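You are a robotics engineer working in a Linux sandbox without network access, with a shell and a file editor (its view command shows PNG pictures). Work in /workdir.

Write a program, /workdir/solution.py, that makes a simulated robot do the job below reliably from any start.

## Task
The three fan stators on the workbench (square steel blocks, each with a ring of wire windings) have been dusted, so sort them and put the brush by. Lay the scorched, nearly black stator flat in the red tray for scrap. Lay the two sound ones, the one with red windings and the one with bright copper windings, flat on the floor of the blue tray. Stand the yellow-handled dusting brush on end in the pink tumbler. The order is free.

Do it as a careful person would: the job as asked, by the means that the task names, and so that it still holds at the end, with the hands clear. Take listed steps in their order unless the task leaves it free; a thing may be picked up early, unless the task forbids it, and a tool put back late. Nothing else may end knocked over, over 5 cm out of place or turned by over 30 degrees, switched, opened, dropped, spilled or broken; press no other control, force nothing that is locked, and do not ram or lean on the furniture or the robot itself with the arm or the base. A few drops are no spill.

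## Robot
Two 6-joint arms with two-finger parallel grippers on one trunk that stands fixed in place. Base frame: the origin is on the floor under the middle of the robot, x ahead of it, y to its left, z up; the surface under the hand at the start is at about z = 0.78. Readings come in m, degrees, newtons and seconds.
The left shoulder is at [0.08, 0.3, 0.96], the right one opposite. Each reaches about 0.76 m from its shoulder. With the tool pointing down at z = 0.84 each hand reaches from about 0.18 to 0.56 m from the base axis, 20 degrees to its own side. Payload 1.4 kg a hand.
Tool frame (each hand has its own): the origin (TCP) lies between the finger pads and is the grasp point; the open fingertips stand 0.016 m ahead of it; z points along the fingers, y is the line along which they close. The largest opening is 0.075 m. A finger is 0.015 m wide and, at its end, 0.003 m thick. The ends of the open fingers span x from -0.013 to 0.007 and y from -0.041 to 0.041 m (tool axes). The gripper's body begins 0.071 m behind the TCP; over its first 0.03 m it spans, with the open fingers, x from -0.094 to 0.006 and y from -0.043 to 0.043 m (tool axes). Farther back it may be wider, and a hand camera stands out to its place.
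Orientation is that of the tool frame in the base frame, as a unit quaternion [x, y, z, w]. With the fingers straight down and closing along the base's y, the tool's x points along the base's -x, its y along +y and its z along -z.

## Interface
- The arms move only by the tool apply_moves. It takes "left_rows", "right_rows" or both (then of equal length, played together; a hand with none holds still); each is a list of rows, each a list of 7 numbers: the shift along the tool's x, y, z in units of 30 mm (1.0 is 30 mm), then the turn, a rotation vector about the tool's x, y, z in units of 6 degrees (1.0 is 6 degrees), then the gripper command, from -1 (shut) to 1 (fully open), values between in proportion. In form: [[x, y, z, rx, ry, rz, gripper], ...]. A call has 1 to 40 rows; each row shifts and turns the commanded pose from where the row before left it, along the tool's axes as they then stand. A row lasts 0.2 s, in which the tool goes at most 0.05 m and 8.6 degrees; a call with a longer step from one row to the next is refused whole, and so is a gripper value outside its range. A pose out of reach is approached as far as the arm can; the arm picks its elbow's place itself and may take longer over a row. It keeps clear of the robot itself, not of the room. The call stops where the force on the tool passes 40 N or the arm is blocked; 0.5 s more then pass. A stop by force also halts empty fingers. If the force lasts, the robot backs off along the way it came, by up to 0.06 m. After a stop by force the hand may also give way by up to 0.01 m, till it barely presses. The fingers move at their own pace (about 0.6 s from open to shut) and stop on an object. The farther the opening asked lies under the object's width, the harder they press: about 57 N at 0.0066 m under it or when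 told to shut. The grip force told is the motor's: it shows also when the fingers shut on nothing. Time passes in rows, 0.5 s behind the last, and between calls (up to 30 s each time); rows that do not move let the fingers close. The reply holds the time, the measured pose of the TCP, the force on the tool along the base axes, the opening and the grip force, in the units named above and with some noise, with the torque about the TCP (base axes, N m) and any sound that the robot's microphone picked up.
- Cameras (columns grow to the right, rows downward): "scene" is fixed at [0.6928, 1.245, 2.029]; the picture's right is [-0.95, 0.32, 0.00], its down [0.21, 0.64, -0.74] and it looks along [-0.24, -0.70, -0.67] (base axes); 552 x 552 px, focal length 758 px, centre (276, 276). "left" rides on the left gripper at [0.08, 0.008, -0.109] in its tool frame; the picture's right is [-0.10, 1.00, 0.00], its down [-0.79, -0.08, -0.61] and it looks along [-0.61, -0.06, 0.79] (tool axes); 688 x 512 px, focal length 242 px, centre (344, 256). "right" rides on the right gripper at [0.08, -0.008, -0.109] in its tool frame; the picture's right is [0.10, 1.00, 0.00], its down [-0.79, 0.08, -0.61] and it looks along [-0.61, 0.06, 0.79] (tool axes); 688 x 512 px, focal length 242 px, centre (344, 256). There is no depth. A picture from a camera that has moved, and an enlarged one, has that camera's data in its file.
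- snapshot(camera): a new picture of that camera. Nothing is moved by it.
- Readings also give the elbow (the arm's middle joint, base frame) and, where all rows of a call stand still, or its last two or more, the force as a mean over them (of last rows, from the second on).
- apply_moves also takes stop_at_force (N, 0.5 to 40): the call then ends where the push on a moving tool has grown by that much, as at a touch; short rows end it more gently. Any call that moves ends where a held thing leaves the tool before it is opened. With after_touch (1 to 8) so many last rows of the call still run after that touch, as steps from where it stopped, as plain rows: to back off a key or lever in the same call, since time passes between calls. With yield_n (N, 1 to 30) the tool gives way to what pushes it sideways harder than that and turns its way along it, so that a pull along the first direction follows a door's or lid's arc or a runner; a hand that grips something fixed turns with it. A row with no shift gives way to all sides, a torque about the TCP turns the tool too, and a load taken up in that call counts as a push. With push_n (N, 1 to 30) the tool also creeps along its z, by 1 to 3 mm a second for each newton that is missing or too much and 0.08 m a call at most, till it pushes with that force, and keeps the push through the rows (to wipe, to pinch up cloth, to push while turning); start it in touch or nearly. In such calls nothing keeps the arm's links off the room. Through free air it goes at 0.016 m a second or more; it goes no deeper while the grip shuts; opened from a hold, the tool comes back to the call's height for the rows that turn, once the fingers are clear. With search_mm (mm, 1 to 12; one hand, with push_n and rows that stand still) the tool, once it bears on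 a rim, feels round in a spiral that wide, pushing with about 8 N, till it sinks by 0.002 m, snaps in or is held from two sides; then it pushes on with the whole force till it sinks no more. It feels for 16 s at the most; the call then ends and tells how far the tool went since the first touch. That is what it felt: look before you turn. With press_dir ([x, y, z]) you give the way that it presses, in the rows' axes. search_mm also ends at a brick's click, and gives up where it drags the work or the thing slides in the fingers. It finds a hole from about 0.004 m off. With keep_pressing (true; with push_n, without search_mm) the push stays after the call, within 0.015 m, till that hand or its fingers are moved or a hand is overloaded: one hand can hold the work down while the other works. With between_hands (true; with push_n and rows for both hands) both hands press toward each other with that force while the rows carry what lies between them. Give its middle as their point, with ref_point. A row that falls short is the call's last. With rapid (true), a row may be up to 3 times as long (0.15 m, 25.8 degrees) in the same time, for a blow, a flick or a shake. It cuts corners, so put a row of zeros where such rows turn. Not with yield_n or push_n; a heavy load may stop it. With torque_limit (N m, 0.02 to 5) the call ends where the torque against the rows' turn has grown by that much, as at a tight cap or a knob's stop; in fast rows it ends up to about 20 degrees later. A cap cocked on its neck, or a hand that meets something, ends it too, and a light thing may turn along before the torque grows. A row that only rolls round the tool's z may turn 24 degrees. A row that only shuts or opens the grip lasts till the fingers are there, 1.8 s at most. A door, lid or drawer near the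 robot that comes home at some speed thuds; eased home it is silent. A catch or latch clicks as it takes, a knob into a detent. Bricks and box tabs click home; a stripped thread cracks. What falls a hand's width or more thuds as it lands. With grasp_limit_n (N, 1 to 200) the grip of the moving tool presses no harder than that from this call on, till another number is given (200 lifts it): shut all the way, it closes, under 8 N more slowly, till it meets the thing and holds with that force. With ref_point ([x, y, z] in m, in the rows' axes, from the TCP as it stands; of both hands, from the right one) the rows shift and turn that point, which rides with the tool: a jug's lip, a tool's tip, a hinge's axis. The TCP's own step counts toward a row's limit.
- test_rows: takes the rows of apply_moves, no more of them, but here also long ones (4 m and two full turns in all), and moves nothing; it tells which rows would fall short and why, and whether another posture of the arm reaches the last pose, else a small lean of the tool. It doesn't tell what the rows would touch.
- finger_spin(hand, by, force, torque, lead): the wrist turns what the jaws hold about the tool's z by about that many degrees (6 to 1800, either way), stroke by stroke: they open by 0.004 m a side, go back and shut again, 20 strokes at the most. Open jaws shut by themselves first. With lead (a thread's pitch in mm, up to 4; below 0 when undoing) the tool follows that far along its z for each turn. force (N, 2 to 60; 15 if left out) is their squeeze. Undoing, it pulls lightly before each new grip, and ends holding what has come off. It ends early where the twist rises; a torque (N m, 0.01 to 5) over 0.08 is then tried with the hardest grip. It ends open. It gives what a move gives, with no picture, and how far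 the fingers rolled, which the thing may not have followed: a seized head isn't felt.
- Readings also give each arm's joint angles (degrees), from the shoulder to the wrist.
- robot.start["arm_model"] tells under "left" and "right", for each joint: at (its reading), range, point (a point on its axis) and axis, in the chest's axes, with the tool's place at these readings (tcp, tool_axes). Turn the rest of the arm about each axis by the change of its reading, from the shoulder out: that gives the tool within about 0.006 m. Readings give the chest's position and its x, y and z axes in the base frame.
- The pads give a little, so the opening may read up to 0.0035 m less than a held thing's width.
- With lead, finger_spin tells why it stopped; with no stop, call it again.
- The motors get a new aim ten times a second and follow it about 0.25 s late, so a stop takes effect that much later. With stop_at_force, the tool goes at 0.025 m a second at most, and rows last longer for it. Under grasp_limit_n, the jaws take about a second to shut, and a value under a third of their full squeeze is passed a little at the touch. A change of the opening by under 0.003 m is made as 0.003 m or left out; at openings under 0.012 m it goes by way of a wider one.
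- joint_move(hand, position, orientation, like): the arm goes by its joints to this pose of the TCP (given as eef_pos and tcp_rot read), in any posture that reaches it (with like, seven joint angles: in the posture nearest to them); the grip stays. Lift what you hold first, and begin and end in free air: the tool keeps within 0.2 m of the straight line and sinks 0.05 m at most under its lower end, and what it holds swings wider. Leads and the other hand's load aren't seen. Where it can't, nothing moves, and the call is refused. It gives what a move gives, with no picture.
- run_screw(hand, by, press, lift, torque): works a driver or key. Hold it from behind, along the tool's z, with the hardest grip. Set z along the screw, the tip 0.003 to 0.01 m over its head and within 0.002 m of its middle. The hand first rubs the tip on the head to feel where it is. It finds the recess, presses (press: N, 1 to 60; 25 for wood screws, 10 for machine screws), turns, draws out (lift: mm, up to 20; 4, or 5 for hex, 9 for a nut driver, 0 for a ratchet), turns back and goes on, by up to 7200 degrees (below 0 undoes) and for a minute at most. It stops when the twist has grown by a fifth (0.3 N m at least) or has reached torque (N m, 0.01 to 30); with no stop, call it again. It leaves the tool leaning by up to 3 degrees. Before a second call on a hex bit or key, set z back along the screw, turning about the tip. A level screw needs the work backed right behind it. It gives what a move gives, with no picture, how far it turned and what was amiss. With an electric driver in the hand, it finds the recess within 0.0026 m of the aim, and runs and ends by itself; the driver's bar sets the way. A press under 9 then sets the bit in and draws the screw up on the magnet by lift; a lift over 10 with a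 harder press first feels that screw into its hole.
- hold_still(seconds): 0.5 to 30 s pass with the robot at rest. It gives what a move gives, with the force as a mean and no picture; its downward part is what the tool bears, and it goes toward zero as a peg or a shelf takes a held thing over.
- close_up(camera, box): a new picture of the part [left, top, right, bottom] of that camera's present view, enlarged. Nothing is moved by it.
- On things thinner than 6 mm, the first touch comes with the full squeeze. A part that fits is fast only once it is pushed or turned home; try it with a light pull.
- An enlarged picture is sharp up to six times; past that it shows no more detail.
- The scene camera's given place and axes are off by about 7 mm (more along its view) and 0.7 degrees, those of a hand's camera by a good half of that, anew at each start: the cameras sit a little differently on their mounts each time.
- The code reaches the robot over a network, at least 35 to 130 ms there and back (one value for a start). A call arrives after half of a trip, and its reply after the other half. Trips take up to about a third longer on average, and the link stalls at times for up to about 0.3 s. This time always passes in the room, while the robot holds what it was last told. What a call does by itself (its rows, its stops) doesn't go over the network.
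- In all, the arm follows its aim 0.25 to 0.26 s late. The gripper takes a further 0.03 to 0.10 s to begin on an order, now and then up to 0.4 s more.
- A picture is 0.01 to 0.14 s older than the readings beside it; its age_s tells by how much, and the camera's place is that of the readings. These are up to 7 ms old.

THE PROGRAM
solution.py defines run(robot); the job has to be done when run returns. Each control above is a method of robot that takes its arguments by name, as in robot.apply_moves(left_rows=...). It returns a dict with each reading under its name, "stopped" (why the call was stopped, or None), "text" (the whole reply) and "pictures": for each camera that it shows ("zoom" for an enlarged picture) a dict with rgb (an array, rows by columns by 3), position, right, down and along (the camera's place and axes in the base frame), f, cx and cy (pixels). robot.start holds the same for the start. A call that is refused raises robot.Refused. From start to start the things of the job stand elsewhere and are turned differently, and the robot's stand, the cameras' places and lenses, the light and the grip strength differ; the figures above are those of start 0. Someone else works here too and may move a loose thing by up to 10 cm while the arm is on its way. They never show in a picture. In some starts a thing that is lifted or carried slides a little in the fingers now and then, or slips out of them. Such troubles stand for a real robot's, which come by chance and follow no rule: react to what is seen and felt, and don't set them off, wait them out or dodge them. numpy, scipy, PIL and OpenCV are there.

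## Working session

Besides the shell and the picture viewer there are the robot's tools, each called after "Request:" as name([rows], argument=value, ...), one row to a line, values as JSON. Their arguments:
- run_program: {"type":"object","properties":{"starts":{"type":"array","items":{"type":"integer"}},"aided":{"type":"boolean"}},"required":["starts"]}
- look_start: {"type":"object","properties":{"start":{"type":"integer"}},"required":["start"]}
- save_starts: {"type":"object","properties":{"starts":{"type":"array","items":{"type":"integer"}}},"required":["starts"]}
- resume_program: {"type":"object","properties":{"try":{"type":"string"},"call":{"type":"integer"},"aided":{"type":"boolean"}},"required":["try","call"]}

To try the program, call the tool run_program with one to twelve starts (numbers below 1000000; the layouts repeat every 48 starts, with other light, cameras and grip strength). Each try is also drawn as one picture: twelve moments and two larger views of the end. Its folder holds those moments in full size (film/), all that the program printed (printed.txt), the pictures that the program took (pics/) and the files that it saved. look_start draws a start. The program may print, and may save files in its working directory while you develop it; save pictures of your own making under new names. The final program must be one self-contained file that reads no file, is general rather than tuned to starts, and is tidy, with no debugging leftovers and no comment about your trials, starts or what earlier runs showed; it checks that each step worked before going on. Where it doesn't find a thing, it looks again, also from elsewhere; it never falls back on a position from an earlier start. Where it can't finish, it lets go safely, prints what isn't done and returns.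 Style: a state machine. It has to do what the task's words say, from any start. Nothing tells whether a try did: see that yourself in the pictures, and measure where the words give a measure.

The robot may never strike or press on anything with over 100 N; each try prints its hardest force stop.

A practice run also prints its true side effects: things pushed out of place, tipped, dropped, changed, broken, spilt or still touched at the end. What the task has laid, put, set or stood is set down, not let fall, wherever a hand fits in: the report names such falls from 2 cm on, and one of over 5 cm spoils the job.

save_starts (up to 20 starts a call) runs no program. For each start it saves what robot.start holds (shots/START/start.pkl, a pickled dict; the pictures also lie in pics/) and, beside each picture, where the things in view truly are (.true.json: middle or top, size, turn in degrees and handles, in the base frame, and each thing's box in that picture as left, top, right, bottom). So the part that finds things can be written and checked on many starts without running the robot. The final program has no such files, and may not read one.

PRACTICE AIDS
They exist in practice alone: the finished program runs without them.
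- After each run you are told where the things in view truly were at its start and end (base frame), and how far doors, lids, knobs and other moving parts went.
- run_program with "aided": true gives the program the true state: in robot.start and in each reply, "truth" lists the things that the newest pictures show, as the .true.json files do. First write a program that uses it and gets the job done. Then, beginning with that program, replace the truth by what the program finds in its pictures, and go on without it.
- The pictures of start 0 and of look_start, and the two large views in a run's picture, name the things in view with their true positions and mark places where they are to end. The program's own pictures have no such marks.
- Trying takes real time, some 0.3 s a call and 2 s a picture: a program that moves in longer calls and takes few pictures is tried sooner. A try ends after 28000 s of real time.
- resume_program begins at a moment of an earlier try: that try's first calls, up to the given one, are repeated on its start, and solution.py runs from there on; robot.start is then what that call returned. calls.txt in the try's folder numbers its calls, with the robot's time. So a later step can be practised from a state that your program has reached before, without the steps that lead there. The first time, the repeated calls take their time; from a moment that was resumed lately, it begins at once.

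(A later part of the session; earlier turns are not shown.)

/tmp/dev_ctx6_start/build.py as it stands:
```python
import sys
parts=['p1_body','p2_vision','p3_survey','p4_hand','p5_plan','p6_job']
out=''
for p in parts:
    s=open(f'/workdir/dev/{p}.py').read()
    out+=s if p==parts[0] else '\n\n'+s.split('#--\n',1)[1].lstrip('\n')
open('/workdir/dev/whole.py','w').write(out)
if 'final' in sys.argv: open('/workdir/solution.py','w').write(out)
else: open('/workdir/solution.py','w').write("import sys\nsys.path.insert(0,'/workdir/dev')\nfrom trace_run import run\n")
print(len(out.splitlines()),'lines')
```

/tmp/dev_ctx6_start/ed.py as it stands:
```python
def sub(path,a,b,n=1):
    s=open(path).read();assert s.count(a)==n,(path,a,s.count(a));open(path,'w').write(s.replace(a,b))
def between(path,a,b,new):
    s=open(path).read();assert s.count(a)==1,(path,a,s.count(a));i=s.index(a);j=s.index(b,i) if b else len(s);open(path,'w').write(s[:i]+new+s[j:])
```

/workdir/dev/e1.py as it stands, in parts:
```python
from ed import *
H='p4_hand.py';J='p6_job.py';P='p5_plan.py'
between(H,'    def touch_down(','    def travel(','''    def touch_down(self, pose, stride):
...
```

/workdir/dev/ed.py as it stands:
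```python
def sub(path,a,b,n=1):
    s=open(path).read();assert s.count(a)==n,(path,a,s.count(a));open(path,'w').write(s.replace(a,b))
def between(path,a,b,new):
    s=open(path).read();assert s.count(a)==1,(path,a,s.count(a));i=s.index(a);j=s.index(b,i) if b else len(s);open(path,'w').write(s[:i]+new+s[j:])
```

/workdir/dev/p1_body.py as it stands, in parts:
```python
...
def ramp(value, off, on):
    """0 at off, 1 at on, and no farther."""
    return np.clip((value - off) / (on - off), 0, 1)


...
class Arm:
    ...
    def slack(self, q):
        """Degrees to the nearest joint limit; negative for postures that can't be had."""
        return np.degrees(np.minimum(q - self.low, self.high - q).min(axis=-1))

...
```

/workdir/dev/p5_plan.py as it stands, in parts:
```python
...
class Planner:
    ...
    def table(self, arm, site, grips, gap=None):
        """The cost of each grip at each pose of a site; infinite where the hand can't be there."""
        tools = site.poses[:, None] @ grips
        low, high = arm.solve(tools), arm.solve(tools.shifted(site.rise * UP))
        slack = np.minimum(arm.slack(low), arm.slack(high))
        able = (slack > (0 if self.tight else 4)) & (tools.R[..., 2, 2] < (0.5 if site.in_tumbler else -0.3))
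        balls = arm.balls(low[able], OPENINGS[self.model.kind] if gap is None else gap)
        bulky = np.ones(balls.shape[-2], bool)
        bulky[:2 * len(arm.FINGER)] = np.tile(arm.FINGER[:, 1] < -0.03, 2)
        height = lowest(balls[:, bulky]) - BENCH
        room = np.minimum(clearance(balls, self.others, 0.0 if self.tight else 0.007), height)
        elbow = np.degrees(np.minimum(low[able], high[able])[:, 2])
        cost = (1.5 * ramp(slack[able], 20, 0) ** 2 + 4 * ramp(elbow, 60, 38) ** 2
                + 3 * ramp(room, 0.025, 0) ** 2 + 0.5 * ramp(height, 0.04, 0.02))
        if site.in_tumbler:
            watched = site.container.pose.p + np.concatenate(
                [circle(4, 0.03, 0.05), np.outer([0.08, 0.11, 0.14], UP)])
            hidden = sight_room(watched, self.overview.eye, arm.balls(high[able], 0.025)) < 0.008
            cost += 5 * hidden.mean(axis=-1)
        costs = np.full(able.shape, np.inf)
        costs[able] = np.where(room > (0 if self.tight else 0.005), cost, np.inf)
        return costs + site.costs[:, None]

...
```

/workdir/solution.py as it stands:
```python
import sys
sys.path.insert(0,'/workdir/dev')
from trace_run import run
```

View /workdir/view/a.png

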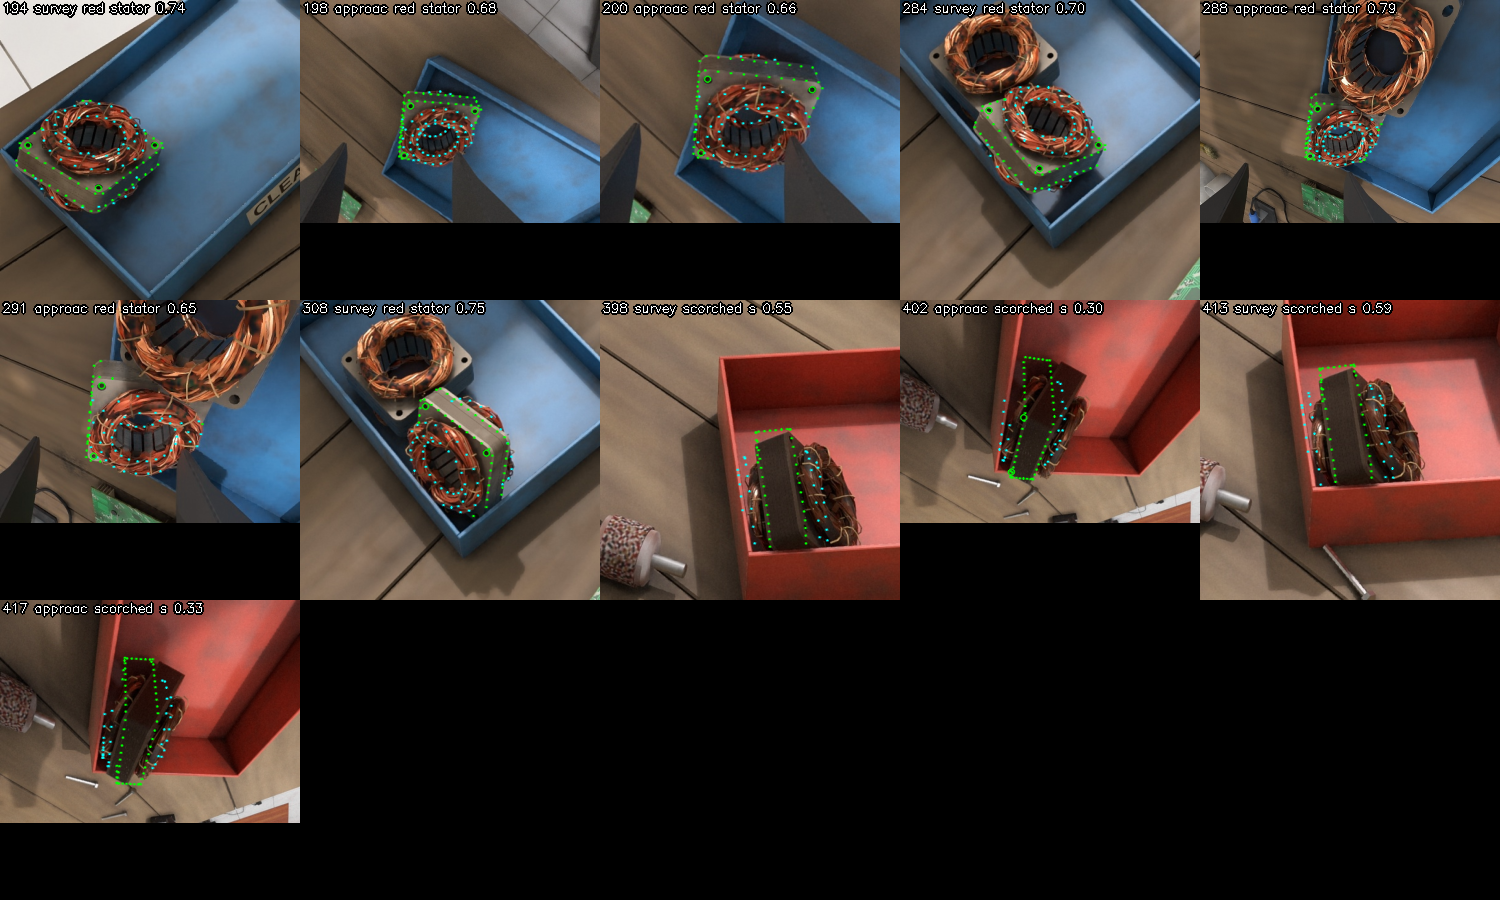

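```bash
cd /workdir/dev; python3 - <<'E'
from ed import *
sub('p5_plan.py','''        cost = (1.5 * ramp(slack[able], 20, 0) ** 2 + 4 * ramp(elbow, 60, 38) ** 2
                + 3 * ramp(room, 0.025, 0) ** 2 + 0.5 * ramp(height, 0.04, 0.02))
''','''        slant = np.abs(tools.R[able][:, 2, 1])  # jaws that close up a slope flip a leaning stator
        cost = (1.5 * ramp(slack[able], 20, 0) ** 2 + 4 * ramp(elbow, 60, 38) ** 2
                + 3 * ramp(room, 0.025, 0) ** 2 + 0.5 * ramp(height, 0.04, 0.02) + 20 * slant ** 2)
''')
E
python3 build.py; python3 t60.py 1
```

```text
1929 lines
('edge', 'red', 'bench', 3) 1
('edge', 'red', 'direct', 3) 7
('edge', 'red', 'drag', 3) 13
('edge', 'red', 'drag', 6) 1
('edge', 'sco', 'bench', 3) 1
('edge', 'sco', 'bench', 6) 1
('edge', 'sco', 'drag', 3) 8
('edge', 'sco', 'drag', 6) 11
('edge', 'sco', 'drag', 9) 5
('flat', 'red', 'direct', 0) 22
('flat', 'red', 'direct', 3) 1
('flat', 'red', 'drag', 3) 4
('flat', 'sco', 'direct', 0) 8
('flat', 'sco', 'direct', 3) 4
('flat', 'sco', 'drag', 3) 9
('lean', 'red', 'direct', 0) 11
('lean', 'red', 'direct', 3) 7
('lean', 'red', 'drag', 3) 4
('lean', 'sco', 'direct', 0) 6
('lean', 'sco', 'direct', 3) 5
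('lean', 'sco', 'drag', 3) 9
('lean', 'sco', 'drag', 6) 3
('lean', 'sco', 'drag', 9) 3
```

Request:
run_program(starts=[288,289,290,291,292,293], aided=true)

```text
start 288: the program ran to its end; ended at 410 s after 402 calls; force stops 0; side effects: stator b scorched was dropped, not set down; scorched fan stator was let fall 6 cm into its place; red fan stator was let fall 4 cm into its place; picture: runs/041_start288/film.png
truly, at the start (base frame, m): scorched fan stator middle [0.282, 0.1, 0.802], turned 95.0 degrees; red tray top [0.392, 0.32, 0.783], turned -19.0 degrees; red fan stator middle [0.474, -0.136, 0.799], turned 117.0 degrees; blue tray top [0.333, -0.278, 0.783], turned -178.0 degrees; copper fan stator middle [0.516, -0.028, 0.804], turned -141.0 degrees; yellow dusting brush middle [0.388, -0.1, 0.785], turned -86.0 degrees; pink tumbler middle [0.496, 0.123, 0.829], turned -73.0 degrees; red tray middle [0.392, 0.32, 0.805], turned -19.0 degrees; blue tray middle [0.333, -0.278, 0.794], turned -178.0 degrees; stator bolt middle [0.517, 0.35, 0.783], turned -130.0 degrees; fan rotor middle [0.567, 0.251, 0.796], turned -70.0 degrees; fan regulator board middle [0.58, -0.375, 0.788], turned -86.0 degrees; fan capacitor middle [0.55, 0.54, 0.787], turned -30.0 degrees; hank of copper wire middle [0.715, -0.145, 0.786], turned -80.0 degrees; hank of burnt wire middle [0.745, -0.225, 0.786], turned -80.0 degrees; lead of the bench iron middle [0.725, -0.449, 0.786]
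truly, at the end (base frame, m): scorched fan stator middle [0.377, 0.323, 0.805], turned 160.0 degrees; red tray top [0.374, 0.325, 0.783], turned -21.0 degrees; red fan stator middle [0.394, -0.273, 0.802], turned -179.0 degrees; blue tray top [0.333, -0.278, 0.783], turned -178.0 degrees; copper fan stator middle [0.301, -0.28, 0.806], turned -88.0 degrees; yellow dusting brush middle [0.388, -0.1, 0.785], turned -86.0 degrees; pink tumbler middle [0.496, 0.123, 0.829], turned -73.0 degrees; red tray middle [0.374, 0.325, 0.805], turned -21.0 degrees; blue tray middle [0.333, -0.278, 0.794], turned -178.0 degrees
truly, parts that move: bench scale tare button slides from 0 (shut) to 2 (open) mm: -0 at the start, -0 to -0 on the way, -0 at the end; test key slides from 0 (shut) to 2 (open) mm: -0 at the start, -0 to -0 on the way, -0 at the end; tester power key slides from 0 (shut) to 2 (open) mm: -0 at the start, -0 to -0 on the way, -0 at the end
Not done: the brush is not in the tumbler
calls 402 t 407.2 real 330 tries {'brush': 99, 'scorched stator': 3, 'red stator': 4, 'copper stator': 4}

start 289: the program ran to its end; ended at 533 s after 535 calls; force stops 0; side effects: stator b copper was dropped, not set down; copper fan stator was let fall 5 cm into its place; picture: runs/041_start289/film.png
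truly, at the start (base frame, m): scorched fan stator middle [0.337, 0.067, 0.802], turned -135.0 degrees; red tray top [0.388, 0.266, 0.783], turned -66.0 degrees; red fan stator middle [0.541, -0.166, 0.799], turned -50.0 degrees; blue tray top [0.348, -0.242, 0.783], turned 100.0 degrees; copper fan stator middle [0.572, 0.017, 0.804], turned 103.0 degrees; yellow dusting brush middle [0.328, -0.06, 0.785], turned 0.0 degrees; pink tumbler middle [0.553, 0.134, 0.829], turned 103.0 degrees; red tray middle [0.388, 0.266, 0.805], turned -66.0 degrees; blue tray middle [0.348, -0.242, 0.794], turned 100.0 degrees; stator bolt middle [0.517, 0.35, 0.783], turned -130.0 degrees; fan rotor middle [0.567, 0.251, 0.796], turned -70.0 degrees; fan regulator board middle [0.58, -0.375, 0.788], turned -86.0 degrees; stator bolt middle [0.585, 0.383, 0.783], turned -60.0 degrees; stator bolt middle [0.563, 0.447, 0.783], turned 20.0 degrees; stator bolt middle [0.599, 0.475, 0.783], turned -15.0 degrees; fan capacitor middle [0.55, 0.54, 0.787], turned -30.0 degrees
truly, at the end (base frame, m): scorched fan stator middle [0.43, 0.261, 0.805], turned -157.0 degrees; red tray top [0.434, 0.256, 0.783], turned -67.0 degrees; red fan stator middle [0.34, -0.201, 0.802], turned 10.0 degrees; blue tray top [0.345, -0.241, 0.783], turned 100.0 degrees; copper fan stator middle [0.335, -0.294, 0.806], turned 14.0 degrees; yellow dusting brush middle [0.328, -0.06, 0.785], turned 0.0 degrees; pink tumbler middle [0.553, 0.134, 0.829], turned 103.0 degrees; blue tray middle [0.345, -0.241, 0.794], turned 100.0 degrees
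truly, parts that move: bench scale tare button slides from 0 (shut) to 2 (open) mm: -0 at the start, -0 to -0 on the way, -0 at the end; test key slides from 0 (shut) to 2 (open) mm: -0 at the start, -0 to -0 on the way, -0 at the end; tester power key slides from 0 (shut) to 2 (open) mm: -0 at the start, -0 to -0 on the way, -0 at the end
Not done: the brush is not in the tumbler
calls 535 t 530.7 real 403 tries {'brush': 99, 'scorched stator': 6, 'red stator': 3, 'copper stator': 8}

start 290: the program ran to its end; ended at 383 s after 375 calls; force stops 0; side effects: none; picture: runs/041_start290/film.png
truly, at the start (base frame, m): scorched fan stator middle [0.348, -0.047, 0.802], turned -64.0 degrees; red tray top [0.387, 0.26, 0.783], turned 34.0 degrees; red fan stator middle [0.627, -0.253, 0.799], turned 136.0 degrees; blue tray top [0.385, -0.352, 0.783], turned 170.0 degrees; copper fan stator middle [0.614, -0.136, 0.804], turned 113.0 degrees; yellow dusting brush middle [0.386, -0.167, 0.785], turned 10.0 degrees; pink tumbler middle [0.491, -0.035, 0.829], turned -114.0 degrees; red tray middle [0.387, 0.26, 0.805], turned 34.0 degrees; blue tray middle [0.385, -0.352, 0.794], turned 170.0 degrees; stator bolt middle [0.567, 0.3, 0.783], turned -130.0 degrees; fan rotor middle [0.617, 0.201, 0.796], turned -70.0 degrees; stator bolt middle [0.635, 0.333, 0.783], turned -60.0 degrees; fan regulator board middle [0.63, -0.425, 0.788], turned -86.0 degrees; fan capacitor middle [0.6, 0.49, 0.787], turned -30.0 degrees; hank of copper wire middle [0.765, -0.195, 0.786], turned -80.0 degrees; hank of burnt wire middle [0.795, -0.275, 0.786], turned -80.0 degrees
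truly, at the end (base frame, m): scorched fan stator middle [0.386, 0.264, 0.805], turned 77.0 degrees; red tray top [0.388, 0.263, 0.783], turned 33.0 degrees; red fan stator middle [0.331, -0.345, 0.802], turned 101.0 degrees; blue tray top [0.392, -0.346, 0.783], turned 174.0 degrees; copper fan stator middle [0.443, -0.347, 0.806], turned 84.0 degrees; yellow dusting brush middle [0.386, -0.167, 0.785], turned 10.0 degrees; pink tumbler middle [0.491, -0.035, 0.829], turned -114.0 degrees; blue tray middle [0.392, -0.346, 0.794], turned 174.0 degrees; red tray middle [0.388, 0.263, 0.805], turned 33.0 degrees
truly, parts that move: bench scale tare button slides from 0 (shut) to 2 (open) mm: -0 at the start, -0 to -0 on the way, -0 at the end; test key slides from 0 (shut) to 2 (open) mm: -0 at the start, -0 to -0 on the way, -0 at the end; tester power key slides from 0 (shut) to 2 (open) mm: -0 at the start, -0 to -0 on the way, -0 at the end
Not done: the brush is not in the tumbler
calls 375 t 380.3 real 322 tries {'brush': 99, 'scorched stator': 4, 'red stator': 2, 'copper stator': 3}

start 291: the program ran to its end; ended at 505 s after 525 calls; force stops 0; side effects: scorched fan stator was let fall 5 cm into its place; picture: runs/041_start291/film.png
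truly, at the start (base frame, m): scorched fan stator middle [0.417, 0.078, 0.802], turned 105.0 degrees; red tray top [0.484, 0.355, 0.783], turned -98.0 degrees; red fan stator middle [0.604, -0.202, 0.799], turned 144.0 degrees; blue tray top [0.417, -0.231, 0.783], turned -84.0 degrees; copper fan stator middle [0.571, -0.098, 0.804], turned -13.0 degrees; yellow dusting brush middle [0.495, 0.032, 0.785], turned -84.0 degrees; pink tumbler middle [0.603, 0.046, 0.829], turned 11.0 degrees; blue tray middle [0.417, -0.231, 0.794], turned -84.0 degrees; red tray middle [0.484, 0.355, 0.805], turned -98.0 degrees; stator bolt middle [0.617, 0.35, 0.783], turned -130.0 degrees; fan rotor middle [0.667, 0.251, 0.796], turned -70.0 degrees; fan regulator board middle [0.68, -0.375, 0.788], turned -86.0 degrees; fan capacitor middle [0.65, 0.54, 0.787], turned -30.0 degrees
truly, at the end (base frame, m): scorched fan stator middle [0.48, 0.349, 0.805], turned -145.0 degrees; red tray top [0.479, 0.35, 0.783], turned -100.0 degrees; red fan stator middle [0.42, -0.204, 0.802], turned 8.0 degrees; blue tray top [0.426, -0.24, 0.783], turned -84.0 degrees; copper fan stator middle [0.432, -0.282, 0.806], turned 96.0 degrees; yellow dusting brush middle [0.495, 0.032, 0.785], turned -84.0 degrees; pink tumbler middle [0.603, 0.046, 0.829], turned 11.0 degrees
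truly, parts that move: bench scale tare button slides from 0 (shut) to 2 (open) mm: -0 at the start, -0 to -0 on the way, -0 at the end; test key slides from 0 (shut) to 2 (open) mm: -0 at the start, -0 to -0 on the way, -0 at the end; tester power key slides from 0 (shut) to 2 (open) mm: -0 at the start, -0 to -0 on the way, -0 at the end; station power key slides from 0 (shut) to 2 (open) mm: -0 at the start, -0 to -0 on the way, -0 at the end
Stopped in LIFT: Stopped('stopped in row 9 (left hand): the held thing left the tool; the commanded pose is now the measured one')
Not done: the brush is not in the tumbler
calls 525 t 502.7 real 432 tries {'brush': 99, 'scorched stator': 8, 'red stator': 5, 'copper stator': 2}

start 292: the program ran to its end; ended at 323 s after 333 calls; force stops 0; side effects: stator b red was dropped, not set down; red fan stator was let fall 5 cm into its place; picture: runs/041_start292/film.png
truly, at the start (base frame, m): scorched fan stator middle [0.414, 0.036, 0.802], turned -1.0 degrees; red tray top [0.428, 0.27, 0.783], turned 84.0 degrees; red fan stator middle [0.572, -0.128, 0.799], turned -97.0 degrees; blue tray top [0.413, -0.413, 0.783], turned 90.0 degrees; copper fan stator middle [0.55, -0.001, 0.804], turned 92.0 degrees; yellow dusting brush middle [0.412, -0.11, 0.785], turned 73.0 degrees; pink tumbler middle [0.623, 0.089, 0.829], turned 71.0 degrees; red tray middle [0.428, 0.27, 0.805], turned 84.0 degrees; blue tray middle [0.413, -0.413, 0.794], turned 90.0 degrees; stator bolt middle [0.617, 0.3, 0.783], turned -130.0 degrees; fan rotor middle [0.667, 0.201, 0.796], turned -70.0 degrees; stator bolt middle [0.663, 0.397, 0.783], turned 20.0 degrees; stator bolt middle [0.685, 0.333, 0.783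], turned -60.0 degrees; fan regulator board middle [0.68, -0.425, 0.788], turned -86.0 degrees; hank of copper wire middle [0.815, -0.195, 0.786], turned -80.0 degrees
truly, at the end (base frame, m): scorched fan stator middle [0.426, 0.27, 0.805], turned 172.0 degrees; red tray top [0.427, 0.27, 0.783], turned 83.0 degrees; red fan stator middle [0.414, -0.449, 0.802], turned 179.0 degrees; blue tray top [0.412, -0.414, 0.783], turned 89.0 degrees; copper fan stator middle [0.426, -0.381, 0.806], turned -1.0 degrees; yellow dusting brush middle [0.412, -0.11, 0.785], turned 73.0 degrees; pink tumbler middle [0.623, 0.089, 0.829], turned 71.0 degrees; blue tray middle [0.412, -0.414, 0.794], turned 89.0 degrees
truly, parts that move: test key slides from 0 (shut) to 2 (open) mm: -0 at the start, -0 to -0 on the way, -0 at the end; bench scale tare button slides from 0 (shut) to 2 (open) mm: -0 at the start, -0 to -0 on the way, -0 at the end; tester power key slides from 0 (shut) to 2 (open) mm: -0 at the start, -0 to -0 on the way, -0 at the end
Not done: the brush is not in the tumbler
calls 333 t 321.1 real 264 tries {'brush': 99, 'scorched stator': 3, 'red stator': 3, 'copper stator': 3}

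start 293: the program ran to its end; ended at 477 s after 424 calls; force stops 0; side effects: tray scrap was pushed out of place; stator b scorched was dropped, not set down; scorched fan stator was let fall 7 cm into its place; copper fan stator was let fall 5 cm into its place; picture: runs/041_start293/film.png
truly, at the start (base frame, m): scorched fan stator middle [0.42, 0.135, 0.802], turned -135.0 degrees; red tray top [0.416, 0.296, 0.783], turned -134.0 degrees; red fan stator middle [0.528, -0.094, 0.799], turned -56.0 degrees; blue tray top [0.425, -0.325, 0.783], turned -178.0 degrees; copper fan stator middle [0.627, -0.07, 0.804], turned 34.0 degrees; yellow dusting brush middle [0.402, -0.043, 0.785], turned 43.0 degrees; pink tumbler middle [0.632, 0.109, 0.829], turned -18.0 degrees; red tray middle [0.416, 0.296, 0.805], turned -134.0 degrees; blue tray middle [0.425, -0.325, 0.794], turned -178.0 degrees; stator bolt middle [0.567, 0.35, 0.783], turned -130.0 degrees; fan rotor middle [0.617, 0.251, 0.796], turned -70.0 degrees; fan regulator board middle [0.63, -0.375, 0.788], turned -86.0 degrees; stator bolt middle [0.635, 0.383, 0.783], turned -60.0 degrees; fan capacitor middle [0.6, 0.54, 0.787], turned -30.0 degrees; hank of copper wire middle [0.765, -0.145, 0.786], turned -80.0 degrees; hank of burnt wire middle [0.795, -0.225, 0.786], turned -80.0 degrees
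truly, at the end (base frame, m): scorched fan stator middle [0.421, 0.338, 0.805], turned -129.0 degrees; red tray top [0.418, 0.352, 0.783], turned -131.0 degrees; red fan stator middle [0.473, -0.33, 0.802], turned -86.0 degrees; blue tray top [0.433, -0.325, 0.783], turned -178.0 degrees; copper fan stator middle [0.397, -0.329, 0.806], turned 2.0 degrees; yellow dusting brush middle [0.402, -0.043, 0.785], turned 43.0 degrees; pink tumbler middle [0.632, 0.109, 0.829], turned -18.0 degrees; red tray middle [0.418, 0.352, 0.805], turned -131.0 degrees; blue tray middle [0.433, -0.325, 0.794], turned -178.0 degrees
truly, parts that move: test key slides from 0 (shut) to 2 (open) mm: -0 at the start, -0 to -0 on the way, -0 at the end; tester power key slides from 0 (shut) to 2 (open) mm: -0 at the start, -0 to -0 on the way, -0 at the end; bench scale tare button slides from 0 (shut) to 2 (open) mm: -0 at the start, -0 to -0 on the way, -0 at the end
Stopped in LIFT: Stopped('stopped in row 10 (right hand): the held thing left the tool; the commanded pose is now the measured one')
Not done: the brush is not in the tumbler
calls 424 t 475.0 real 350 tries {'brush': 99, 'scorched stator': 8, 'red stator': 3, 'copper stator': 4}
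```

```bash
cd /workdir/dev; cat > b2.sh <<'E'
python3 brief.py "$1" | sed -e 's/<STOP stopped in row [0-9]* ([a-z]* hand): the held[^>]*>/SLIP/g' -e 's/ [0-9]*fit:[a-z]*[0-9.-]*//g' -e 's/ s[TF]\[[^]]*\]//g' -e 's/found7s://g' -e 's/st\[[-0-9]*,[-0-9]*\]tilt/T/g' -e 's/ to None//' -e 's/<DROP[^>]*>/DROP/' | cut -c1-200
E
sh b2.sh '041*'
```

```text
== 041_start288

13 scorched l 0.5 0  to red | g619 38REC 54scoT90
54 red r 0.8 0  to blue | g598 79REC 94scoT90
94 copper r 0.5 25  to blue | g626 116REC 132scoT90
132 copper r 3.8 20 [-7,0,30] DRAG [15,26] | g t-16/-28 165scoT90
165 copper r 3.7 20 [-7,0,30] DRAG [15,26] | g t-16/-23 196scoT90
196 copper r 1.8 0  to blue | g619 t2/-6 REL[-5,-5,1] 242scoT90
242 red r 6.2 20 [-7,0,25] DRAG [-8,-29] | g t-16/-24 273scoT90
273 scorched l 6.2 0 [0,0,16] DRAG [-47,-29] | g
296 scorched l 1.9 0  to red | g619 t-3/-6 REL[1,0,1]
331 red r 6.2 20 [-7,0,25] DRAG [-15,-26] | g t-10/-21
356 red r 2.0 5  to blue | g598 t4/-6 REL[7,-2,1]
== 041_start289

13 scorched l 0.5 0  to red | g619 40REC 52scoT90
52 red r 1.0 20  to blue | g598 77REC 92scoT90,redT33
92 red r 5.0 -8 [-9,0,25] DRAG [52,-30] | g t-12/-20 121scoT90
121 red r 1.1 0  to blue | g603 t1/-6 REL[3,-1,1] 165scoT90
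165 copper r 1.9 40  to blue | g621 186REC 198scoT90
198 copper r 5.1 20 [-7,0,30] DRAG [21,21] | g t-17/-34 228scoT90
228 copper r 4.8 20 [-7,0,30] DRAG [21,21] | g t-20/-33 259scoT90
259 copper r 4.8 20 [-7,0,30] DRAG [26,15] | g t-21/-34 285scoT78
285 copper r 4.7 20 [-7,0,30] DRAG [26,15] | g t-20/-36 311scoT90
311 copper r 4.7 20 [-7,0,30] DRAG [26,15] | g t-20/-34 337scoT90
337 copper r 5.2 20 [-7,0,30] DRAG [26,15] | g t-18/-33 366scoT90
366 copper r 5.5 20 [-7,0,30] DRAG [26,15] | g t-17/-33 397scoT90
397 scorched l 6.4 0 [0,0,16] DRAG [-22,50] | g
419 scorched l 4.9 20 [-5,-5,28] DRAG [43,-12] | g t-23/-34
443 scorched l 4.9 20 [-5,-5,28] DRAG [43,-12] | g t-21/-35
469 scorched l 4.9 20 [-5,-5,28] DRAG [43,-12] | g t-21/-36
496 scorched l 1.7 0  to red | g619 t0/-6 REL[0,7,2]
== 041_start290
 14found6s: 33found6l:redst[66,-85],copst[-43,27]
34 scorched l 0.5 0  to red | g619 54REC 74scoT90
74 red r 1.8 40  to blue | g599 101REC 116scoT90,redT71
116 red r 3.6 56 [16,0,4]  to blue | g606 t7/-12 REL[0,1,6] 160scoT90
160 copper r 1.6 35  to blue | g621 173load[0,-1,0][2,11,1]gap0.0621 176load[0,-1,0][2,11,1]gap0.0621 181load[0,-1,0][2,11,1]gap0.0621 188REC 206scoT90,copT90
206 scorched l 5.2 15 [-4,-2,15] DRAG [-30,46] | g 231copT90
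231 scorched l 4.7 20 [-7,0,28] DRAG [-12,-43] | g t-18/-30 259copT90
259 scorched l 2.2 25  to red | g62 t1/-6 REL[-2,2,1] 296copT90
296 copper r 5.7 60 [16,0,4]  | g621 t0/-6 REL[4,2,2]
331 copper r 0.2 0  to blue | g619 345load[-3,1,7][1,-5,0]gap0.0619 351load[-3,1,7][1,-5,0]gap0.0619 t1/-6 REL[12,5,2]
== 041_start291

13 scorched l 0.5 0  to red | g62 35REC 48scoT90
48 red r 1.7 35  to blue | 52sightF:red 52REC 66scoT90
66 copper r 1.8 35  to blue | g626 85load[1,-3,0][0,9,0]gap0.0626 90load[1,-3,0][0,9,0]gap0.0626 97REC 115copT90,scoT90
115 copper r 5.6 60 [16,0,4]  to blue | g62 t1/-6 REL[4,0,2] 168scoT90
168 red r 1.9 15  to blue | g598 190REC 204scoT90
204 red r 4.9 20 [-2,-7,25] DRAG [-29,8] | g t-20/-31 249scoT90
249 red r 5.4 20 [-7,0,25] DRAG [-30,0] | g t-19/-34 277scoT90
277 red r 4.1 -5 [16,0,4]  to blue | g601 t3/-6 REL[-4,-1,1] 318scoT90
318 scorched l 9.2 15 [-4,0,15] DRAG [-9,-54] | g 347scoT90
347 scorched l 6.2 15 [-4,0,15] DRAG [10,54] | g 376scoT90
376 scorched l 6.8 15 [-4,-2,15] DRAG [-3,55] | g 419scoT90
419 scorched l 5.8 15 [-4,0,15] DRAG [-15,53] | g
442 scorched l 4.3 20 [-7,0,28] DRAG [-21,-21] | g t-17/-30
465 scorched l 3.6 30 [-16,0,4]  to red | g62 476SLIP 476REC
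486 scorched l 2.9 25  to red | g62 t0/-6 REL[-2,-1,1]
== 041_start292

13 scorched l 0.5 5  to red | g618 38REC 50scoT90
50 red r 1.3 30  to blue | g604 71REC 83scoT90
83 copper r 1.0 40  to blue | g621 112REC 124scoT90
124 copper r 3.4 20 [-5,-5,30] DRAG [-26,-15] | g t-18/-26 151scoT90
151 copper r 1.3 0  to blue | g619 t4/-6 REL[3,9,3] 195scoT90
195 red r 5.9 20 [-2,-7,25] DRAG [43,12] | g t-19/-29 224scoT90
224 red r 1.5 0  to blue | g6 t-4/-6 REL[2,6,1] 266scoT90
266 scorched l 6.5 0 [0,0,16] DRAG [55,-7] | g
291 scorched l 3.6 30 [-16,0,4]  to red | g62 t1/-6 REL[-2,0,1]
== 041_start293

13 scorched l 0.5 0  to red | 17sightF:scorched 17REC
27 red r 1.1 20  to blue | g6 51REC
61 copper r 1.3 45  to blue | g626 89REC
99 scorched l 1.3 5  to red | g619 120REC
130 red r 2.8 5 [-16,0,4]  to blue | g598 141SLIP 141REC
151 red r 2.1 0  to blue | g6 t4/-6 REL[-3,-5,3]
188 scorched l 4.6 25 [-4,-8,28] DRAG [0,30] | g t-17/-36
216 scorched l 3.9 20 [-5,-5,28] DRAG [0,30] | g t-18/-27
239 scorched l 3.8 20 [-5,-5,28] DRAG [0,30] | g t-17/-30
265 scorched l 4.1 20 [-5,-5,28] DRAG [0,30] | g t-19/-28
288 scorched l 5.1 20 [-5,-5,28] DRAG [-15,26] | g t-21/-34
312 copper r 5.2 20 [-6,-4,30] DRAG [15,-26] | g t-18/-27
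336 scorched l 5.2 20 [-5,-5,28] DRAG [-15,26] | g t-17/-30
362 copper r 5.6 20 [-7,-2,30] DRAG [8,-29] | g t-19/-30
385 copper r 1.5 5  to blue | g619 t0/-6 REL[0,-2,2]
```

```bash
cd /workdir/dev; ls; cat mode.txt; wc -l p*.py; cat build.py
```

```text
__pycache__
b2.sh
brief.py
build.py
camfix.pkl
common.py
e1.py
e2.py
e3.py
e4.py
e5.py
e6.py
ed.py
exp1.py
feat0.py
fits.py
kin.py
kin2.py
mode.txt
mont.py
p1_body.py
p2_vision.py
p3_survey.py
p4_hand.py
p5_plan.py
p6_job.py
probe1.py
probe2.py
probe3.py
rt.py
show.py
t1.py
t10.py
t11.py
t12.py
t13.py
t14.py
t15.py
t16.py
t17.py
t18.py
t19.py
t2.py
t20.py
t21.py
t22.py
t23.py
t24.py
t25.py
t26.py
t27.py
t28.py
t29.py
t3.py
t30.py
t31.py
t32.py
t33.py
t34.py
t35.py
t36.py
t37.py
t38.py
t39.py
t4.py
t40.py
t41.py
t42.py
t43.py
t44.py
t45.py
t46.py
t47.py
t48.py
t49.py
t5.py
t50.py
t51.py
t52.py
t53.py
t54.py
t55.py
t56.py
t57.py
t58.py
t59.py
t6.py
t60.py
t7.py
t8.py
t9.py
tab.py
tab2.py
trace_run.py
vt.py
whole.py
whole_before_tipping.py.txt
stators drop
  378 p1_body.py
  406 p2_vision.py
  238 p3_survey.py
  254 p4_hand.py
  232 p5_plan.py
  425 p6_job.py
   28 probe1.py
   14 probe2.py
   14 probe3.py
 1989 total
import sys
parts=['p1_body','p2_vision','p3_survey','p4_hand','p5_plan','p6_job']
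out=''
for p in parts:
    s=open(f'/workdir/dev/{p}.py').read()
    out+=s if p==parts[0] else '\n\n'+s.split('#--\n',1)[1].lstrip('\n')
open('/workdir/dev/whole.py','w').write(out)
if 'final' in sys.argv: open('/workdir/solution.py','w').write(out)
else: open('/workdir/solution.py','w').write("import sys\nsys.path.insert(0,'/workdir/dev')\nfrom trace_run import run\n")
print(len(out.splitlines()),'lines')
```

```bash
cd /workdir/dev; cat p5_plan.py
```

```text
from p4_hand import *
#--

# ---------------------------------------------------------------- planning

OPENINGS = {"stator": FULL_GAP, "brush": 0.052}
HOVER = 0.07
DETOUR_COST = 1.5
TIPPING_COST = 5.0


def copies(thing):
    """The turns about its own axes that leave a thing's shape the same."""
    spin, flip = grid([0.0, 90.0, 180.0, 270.0] if thing.kind == "stator" else [0.0], [0.0, 180.0])
    return Pose.turned(about(2, spin) @ about(0, flip))


def grips_for(thing):
    """Tool poses in the thing's frame, and what speaks against each."""
    if thing.kind == "stator":
        lean, offset = grid(np.arange(-50, 61, 5.0), [0.0, 0.016])
        places = np.stack([-np.sign(lean) * offset, 0 * lean, 0 * lean + 0.004], axis=-1)
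        return Pose(places, tool_axes(0 * lean, lean)), (lean / 45) ** 2 + 0.7 * (offset > 0)
    heading, lean, along = grid([0.0, 180.0], np.arange(-25, 41, 5.0), [-0.042, 0.036])
    axes = tool_axes(heading, lean)
    tips = np.stack([along, 0 * along, 0.006 * np.abs(np.sin(np.radians(lean))) - 0.005], axis=-1)
    return Pose(tips - 0.016 * axes[..., 2], axes), (lean / 45) ** 2 + 4.5 * (along < 0)


def hooks_for(stator):
    """Tool poses in a stator's frame with the shut fingertips in its bore, and their costs."""
    heading, lean = grid(np.arange(0, 90, 15.0), np.arange(20, 61, 5.0))
    axes = tool_axes(heading, lean)
    tips = about(2, heading) @ [-0.002, 0, stator.half[2] - 0.009]
    return Pose(tips - 0.016 * axes[..., 2], axes), 0.5 * (lean / 45) ** 2


@dataclass
class Site:
    """Poses in which a thing is taken up or set down, in a container or on the bench."""
    poses: Pose
    costs: np.ndarray
    container: Thing = None

    @property
    def in_tumbler(self):
        return bool(self.container) and self.container.kind == "tumbler"

    @property
    def rise(self):
        """How far over its pose a thing is clear of the container's walls."""
        return 2 * self.container.half[2] + 0.02 if self.container else HOVER


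@dataclass
class Move:
    name: str
    hand: Hand
    pick: Pose
    grip: Pose
    site: Site
    cost: float
    drag: bool = False


class Planner:
    """Chooses hand, grip and place for one thing.

    A whim adds chance to the costs, so that what has failed is not simply repeated.
    """

    def __init__(self, name, things, overview, whim, tight=False):
        self.name, self.things, self.overview, self.whim = name, things, overview, whim
        self.tight = tight  # whether next to no room will do
        self.others = [thing for thing in things.values() if thing.name != name]
        self.model = Thing(name, ORIGIN)
        self.grips, self.against = grips_for(self.model)

    def goal_site(self):
        container = self.things[GOALS[self.name]]
        if container.kind == "tumbler":
            spin, end, lean = grid(np.arange(0, 360, 10.0), [-90.0, 90.0], [-8.0, 0.0, 8.0])
            turns = about(2, spin) @ about(1, end + lean)
            out = self.model.half[0] - container.half[2] + TUMBLER_FLOOR + 0.005
            poses = Pose(container.pose.p - out * turns[..., 0] * np.sign(end)[:, None], turns)
            return Site(poses, 0.6 * (lean != 0), container)
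        spare = container.half[:2] - 0.046
        x, y, spin = grid(np.linspace(-1, 1, 9) * spare[0], np.linspace(-1, 1, 5) * spare[1],
                          np.arange(0, 90, 15.0))
        height = 0 * x + TRAY_FLOOR - container.half[2] + self.model.half[2]
        poses = container.pose @ Pose(np.stack([x, y, height], axis=-1), about(2, spin))
        room = clearance(carried(poses, self.model.balls()), self.others)
        costs = 3 * ramp(room, 0.03, 0) ** 2
        mates = [name for name in STATORS if name != self.name and GOALS[name] == container.name]
        if any(name not in self.things or not container.holds(self.things[name]) for name in mates):
            gaps = np.maximum(np.abs(x[:, None] - x), np.abs(y[:, None] - y)) - 2 * self.model.half[0]
            costs += 2 * (costs + 3 * ramp(gaps, 0.03, 0) ** 2).min(axis=1)  # room for the next one
        best = [i for i in np.argsort(costs)[:90] if room[i] > (0.004 if self.tight else 0.007)]
        return self.all_ways(poses[best], costs[best], container)

    def room_at(self, poses):
        """The room round the thing at poses on the bench or in its tray; none where these aren't bare."""
        balls = carried(poses, self.model.balls())
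        ground = (balls[..., None, :3] * [1, 1, 0] + circle(4, 0.02, BENCH)).reshape(len(balls), -1, 3)
        bare = self.overview.sample("wood", self.overview.picture.project(ground), 5.0) > 0.6
        if self.name in self.things:
            itself = np.append(self.things[self.name].pose.p, norm(self.model.half) + 0.008)
            bare |= sight_room(ground, self.overview.eye, itself[None]) < 0
        in_tray = floor_at(poses.p, self.others) > BENCH
        return np.where(bare.all(axis=1) | in_tray, clearance(balls, self.others), 0)

    def bench_site(self):
        """Bare places on the bench, to change the grip or the hand at."""
        span = 90 if self.model.kind == "stator" else 360
        x, y, spin = grid(np.arange(0.28, 0.57, 0.04), np.arange(-0.24, 0.25, 0.04), np.arange(0, span, 30.0))
        poses = Pose(np.stack([x, y, 0 * x + BENCH + self.model.half[2]], axis=-1), about(2, spin))
        room = self.room_at(poses)
        good = np.flatnonzero((room > 0.02) & (floor_at(poses.p, self.others) == BENCH))
        good = good[::len(good) // 150 + 1]
        return self.all_ways(poses[good], ramp(room[good], 0.05, 0.02))

    def all_ways(self, poses, costs, container=None):
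        alike = copies(self.model)
        return Site((poses[:, None] @ alike).flat(), np.repeat(costs, len(alike.p)), container)

    def table(self, arm, site, grips, gap=None):
        """The cost of each grip at each pose of a site; infinite where the hand can't be there."""
        tools = site.poses[:, None] @ grips
        low, high = arm.solve(tools), arm.solve(tools.shifted(site.rise * UP))
        slack = np.minimum(arm.slack(low), arm.slack(high))
        able = (slack > (0 if self.tight else 4)) & (tools.R[..., 2, 2] < (0.5 if site.in_tumbler else -0.3))
        balls = arm.balls(low[able], OPENINGS[self.model.kind] if gap is None else gap)
        bulky = np.ones(balls.shape[-2], bool)
        bulky[:2 * len(arm.FINGER)] = np.tile(arm.FINGER[:, 1] < -0.03, 2)
        height = lowest(balls[:, bulky]) - BENCH
        room = np.minimum(clearance(balls, self.others, 0.0 if self.tight else 0.007), height)
        elbow = np.degrees(np.minimum(low[able], high[able])[:, 2])
        slant = np.abs(tools.R[able][:, 2, 1])  # jaws that close up a slope flip a leaning stator
        cost = (1.5 * ramp(slack[able], 20, 0) ** 2 + 4 * ramp(elbow, 60, 38) ** 2
                + 3 * ramp(room, 0.025, 0) ** 2 + 0.5 * ramp(height, 0.04, 0.02) + 20 * slant ** 2)
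        if site.in_tumbler:
            watched = site.container.pose.p + np.concatenate(
                [circle(4, 0.03, 0.05), np.outer([0.08, 0.11, 0.14], UP)])
            hidden = sight_room(watched, self.overview.eye, arm.balls(high[able], 0.025)) < 0.008
            cost += 5 * hidden.mean(axis=-1)
        costs = np.full(able.shape, np.inf)
        costs[able] = np.where(room > (0 if self.tight else 0.005), cost, np.inf)
        return costs + site.costs[:, None]

    def start_site(self):
        return self.all_ways(self.things[self.name].pose[None], [0.0])

    def least(self, arm, site):
        """The least cost of each grip anywhere at a site."""
        return self.table(arm, site, self.grips).min(axis=0, initial=np.inf)

    def goal_is_full(self, hands):
        return not any(np.isfinite(self.least(hand.arm, self.goal_site())).any() for hand in hands)

    def with_onward(self, site, hands):
        """The site with the cost added of going on from each of its places to the goal."""
        goal, ways = self.goal_site(), len(copies(self.model).p)
        onward = np.min([self.table(hand.arm, site, self.grips) + self.against + self.least(hand.arm, goal)
                         for hand in hands], axis=(0, 2))
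        return replace(site, costs=np.repeat(onward.reshape(-1, ways).min(axis=1), ways) + DETOUR_COST)

    def carrying(self, hands, site):
        """The cheapest move of each hand that carries the thing to a site."""
        start = self.start_site()
        for hand in hands:
            costs = self.table(hand.arm, start, self.grips) + self.against + self.least(hand.arm, site)
            costs += self.whim(costs.shape)
            way, grip = np.unravel_index(costs.argmin(), costs.shape)
            yield Move(self.name, hand, start.poses[way], self.grips[grip], site, costs.min())

    def dragging(self, hands):
        """The cheapest move of each hand that draws a stator by its bore to where it can be gripped."""
        thing, start = self.things[self.name], self.start_site()
        lengths = np.arange(0.03, 0.13, 0.015)
        poses = thing.pose.shifted(np.multiply.outer(lengths, circle(24)).reshape(-1, 3))
        room = self.room_at(poses).reshape(len(lengths), -1)
        passable = np.minimum.accumulate(room > np.minimum(0.2 * lengths, 0.012)[:, None])
        free = (passable & (room > 0.012)).ravel()
        ends = self.all_ways(poses[free], ramp(room.ravel()[free], 0.04, 0.012))
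        onward = self.with_onward(ends, hands).costs
        hooks, against = hooks_for(thing)
        shifts = ends.poses.p - thing.pose.p
        pulling = dot((ends.poses[:, None] @ hooks).R[..., 2], shifts[:, None]) < 0
        for hand in hands if free.any() else ():
            first, last = self.table(hand.arm, start, hooks, 0.0), self.table(hand.arm, ends, hooks, 0.0)
            along = np.zeros((free.size,) + first.shape)
            along[free] = np.maximum(first, last.reshape((-1,) + first.shape))
            worst = np.maximum.accumulate(along.reshape(len(lengths), -1)).reshape(along.shape)[free]
            costs = worst.reshape(last.shape) + last + against + (onward + 8 * norm(shifts))[:, None]
            costs = np.where(pulling, costs, np.inf) + self.whim(costs.shape)
            end, hook = np.unravel_index(costs.argmin(), costs.shape)
            yield Move(self.name, hand, ends.poses[end].shifted(-shifts[end]), hooks[hook],
                       Site(ends.poses[end], None), costs.min(), drag=True)

    def tipping(self, hands):
        """Moves that tip a stator on edge over: the fingertips set in behind its top and rise with it."""
        thing = self.things[self.name]
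        top, ahead = thing.pose.p + thing.half[0] * UP, unit(thing.pose.R[:, 2] * [1, 1, 0])
        axes = tool_axes(*grid(np.arange(0, 360, 30.0), [0.0, 15.0, 30.0]))
        pokes = Pose(-0.016 * axes[..., 2], axes)
        for hand, way, depth in product(hands, (ahead, -ahead), (0.02, 0.01)):
            room = self.room_at(thing.pose.shifted(np.outer(np.arange(0.01, 0.07, 0.01), way)))
            tips = top + np.outer([-thing.half[2] - 0.009, 0.024], way) + np.outer([-depth, 0.008], UP)
            stroke = Site(ORIGIN.shifted(tips), np.zeros(2))
            costs = self.table(hand.arm, stroke, pokes, 0.0).max(axis=0) + np.abs(axes[..., 0] @ way)
            costs += TIPPING_COST + 6 * (room <= 0).mean() - 50 * depth + self.whim(costs.shape)
            yield Move(self.name, hand, stroke.poses[0], pokes[costs.argmin()],
                       Site(stroke.poses[1], None), costs.min(), drag=True)

    def direct_moves(self, hands):
        return list(self.carrying(hands, self.goal_site()))

    def detours(self, hands):
        """Moves to a better place, from where the thing then goes to its goal."""
        thing, moves = self.things[self.name], []
        if not self.things[GOALS[self.name]].holds(thing):
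            moves += self.carrying(hands, self.with_onward(self.bench_site(), hands))
        if thing.kind == "stator":
            moves += self.tipping(hands) if thing.on_edge else self.dragging(hands)
        return moves

    def best_place(self, hand, site):
        """The pose at a site in which a hand best sets down what it holds, or None."""
        grip = hand.held.pose.inverse()
        way = norm(hand.arm.solve(site.poses @ grip) - hand.arm.solve(hand.stated))
        costs = self.table(hand.arm, site, grip[None])[:, 0] + 0.25 * way + self.whim(way.shape)
        return site.poses[costs.argmin()] if np.isfinite(costs).any() else None
```

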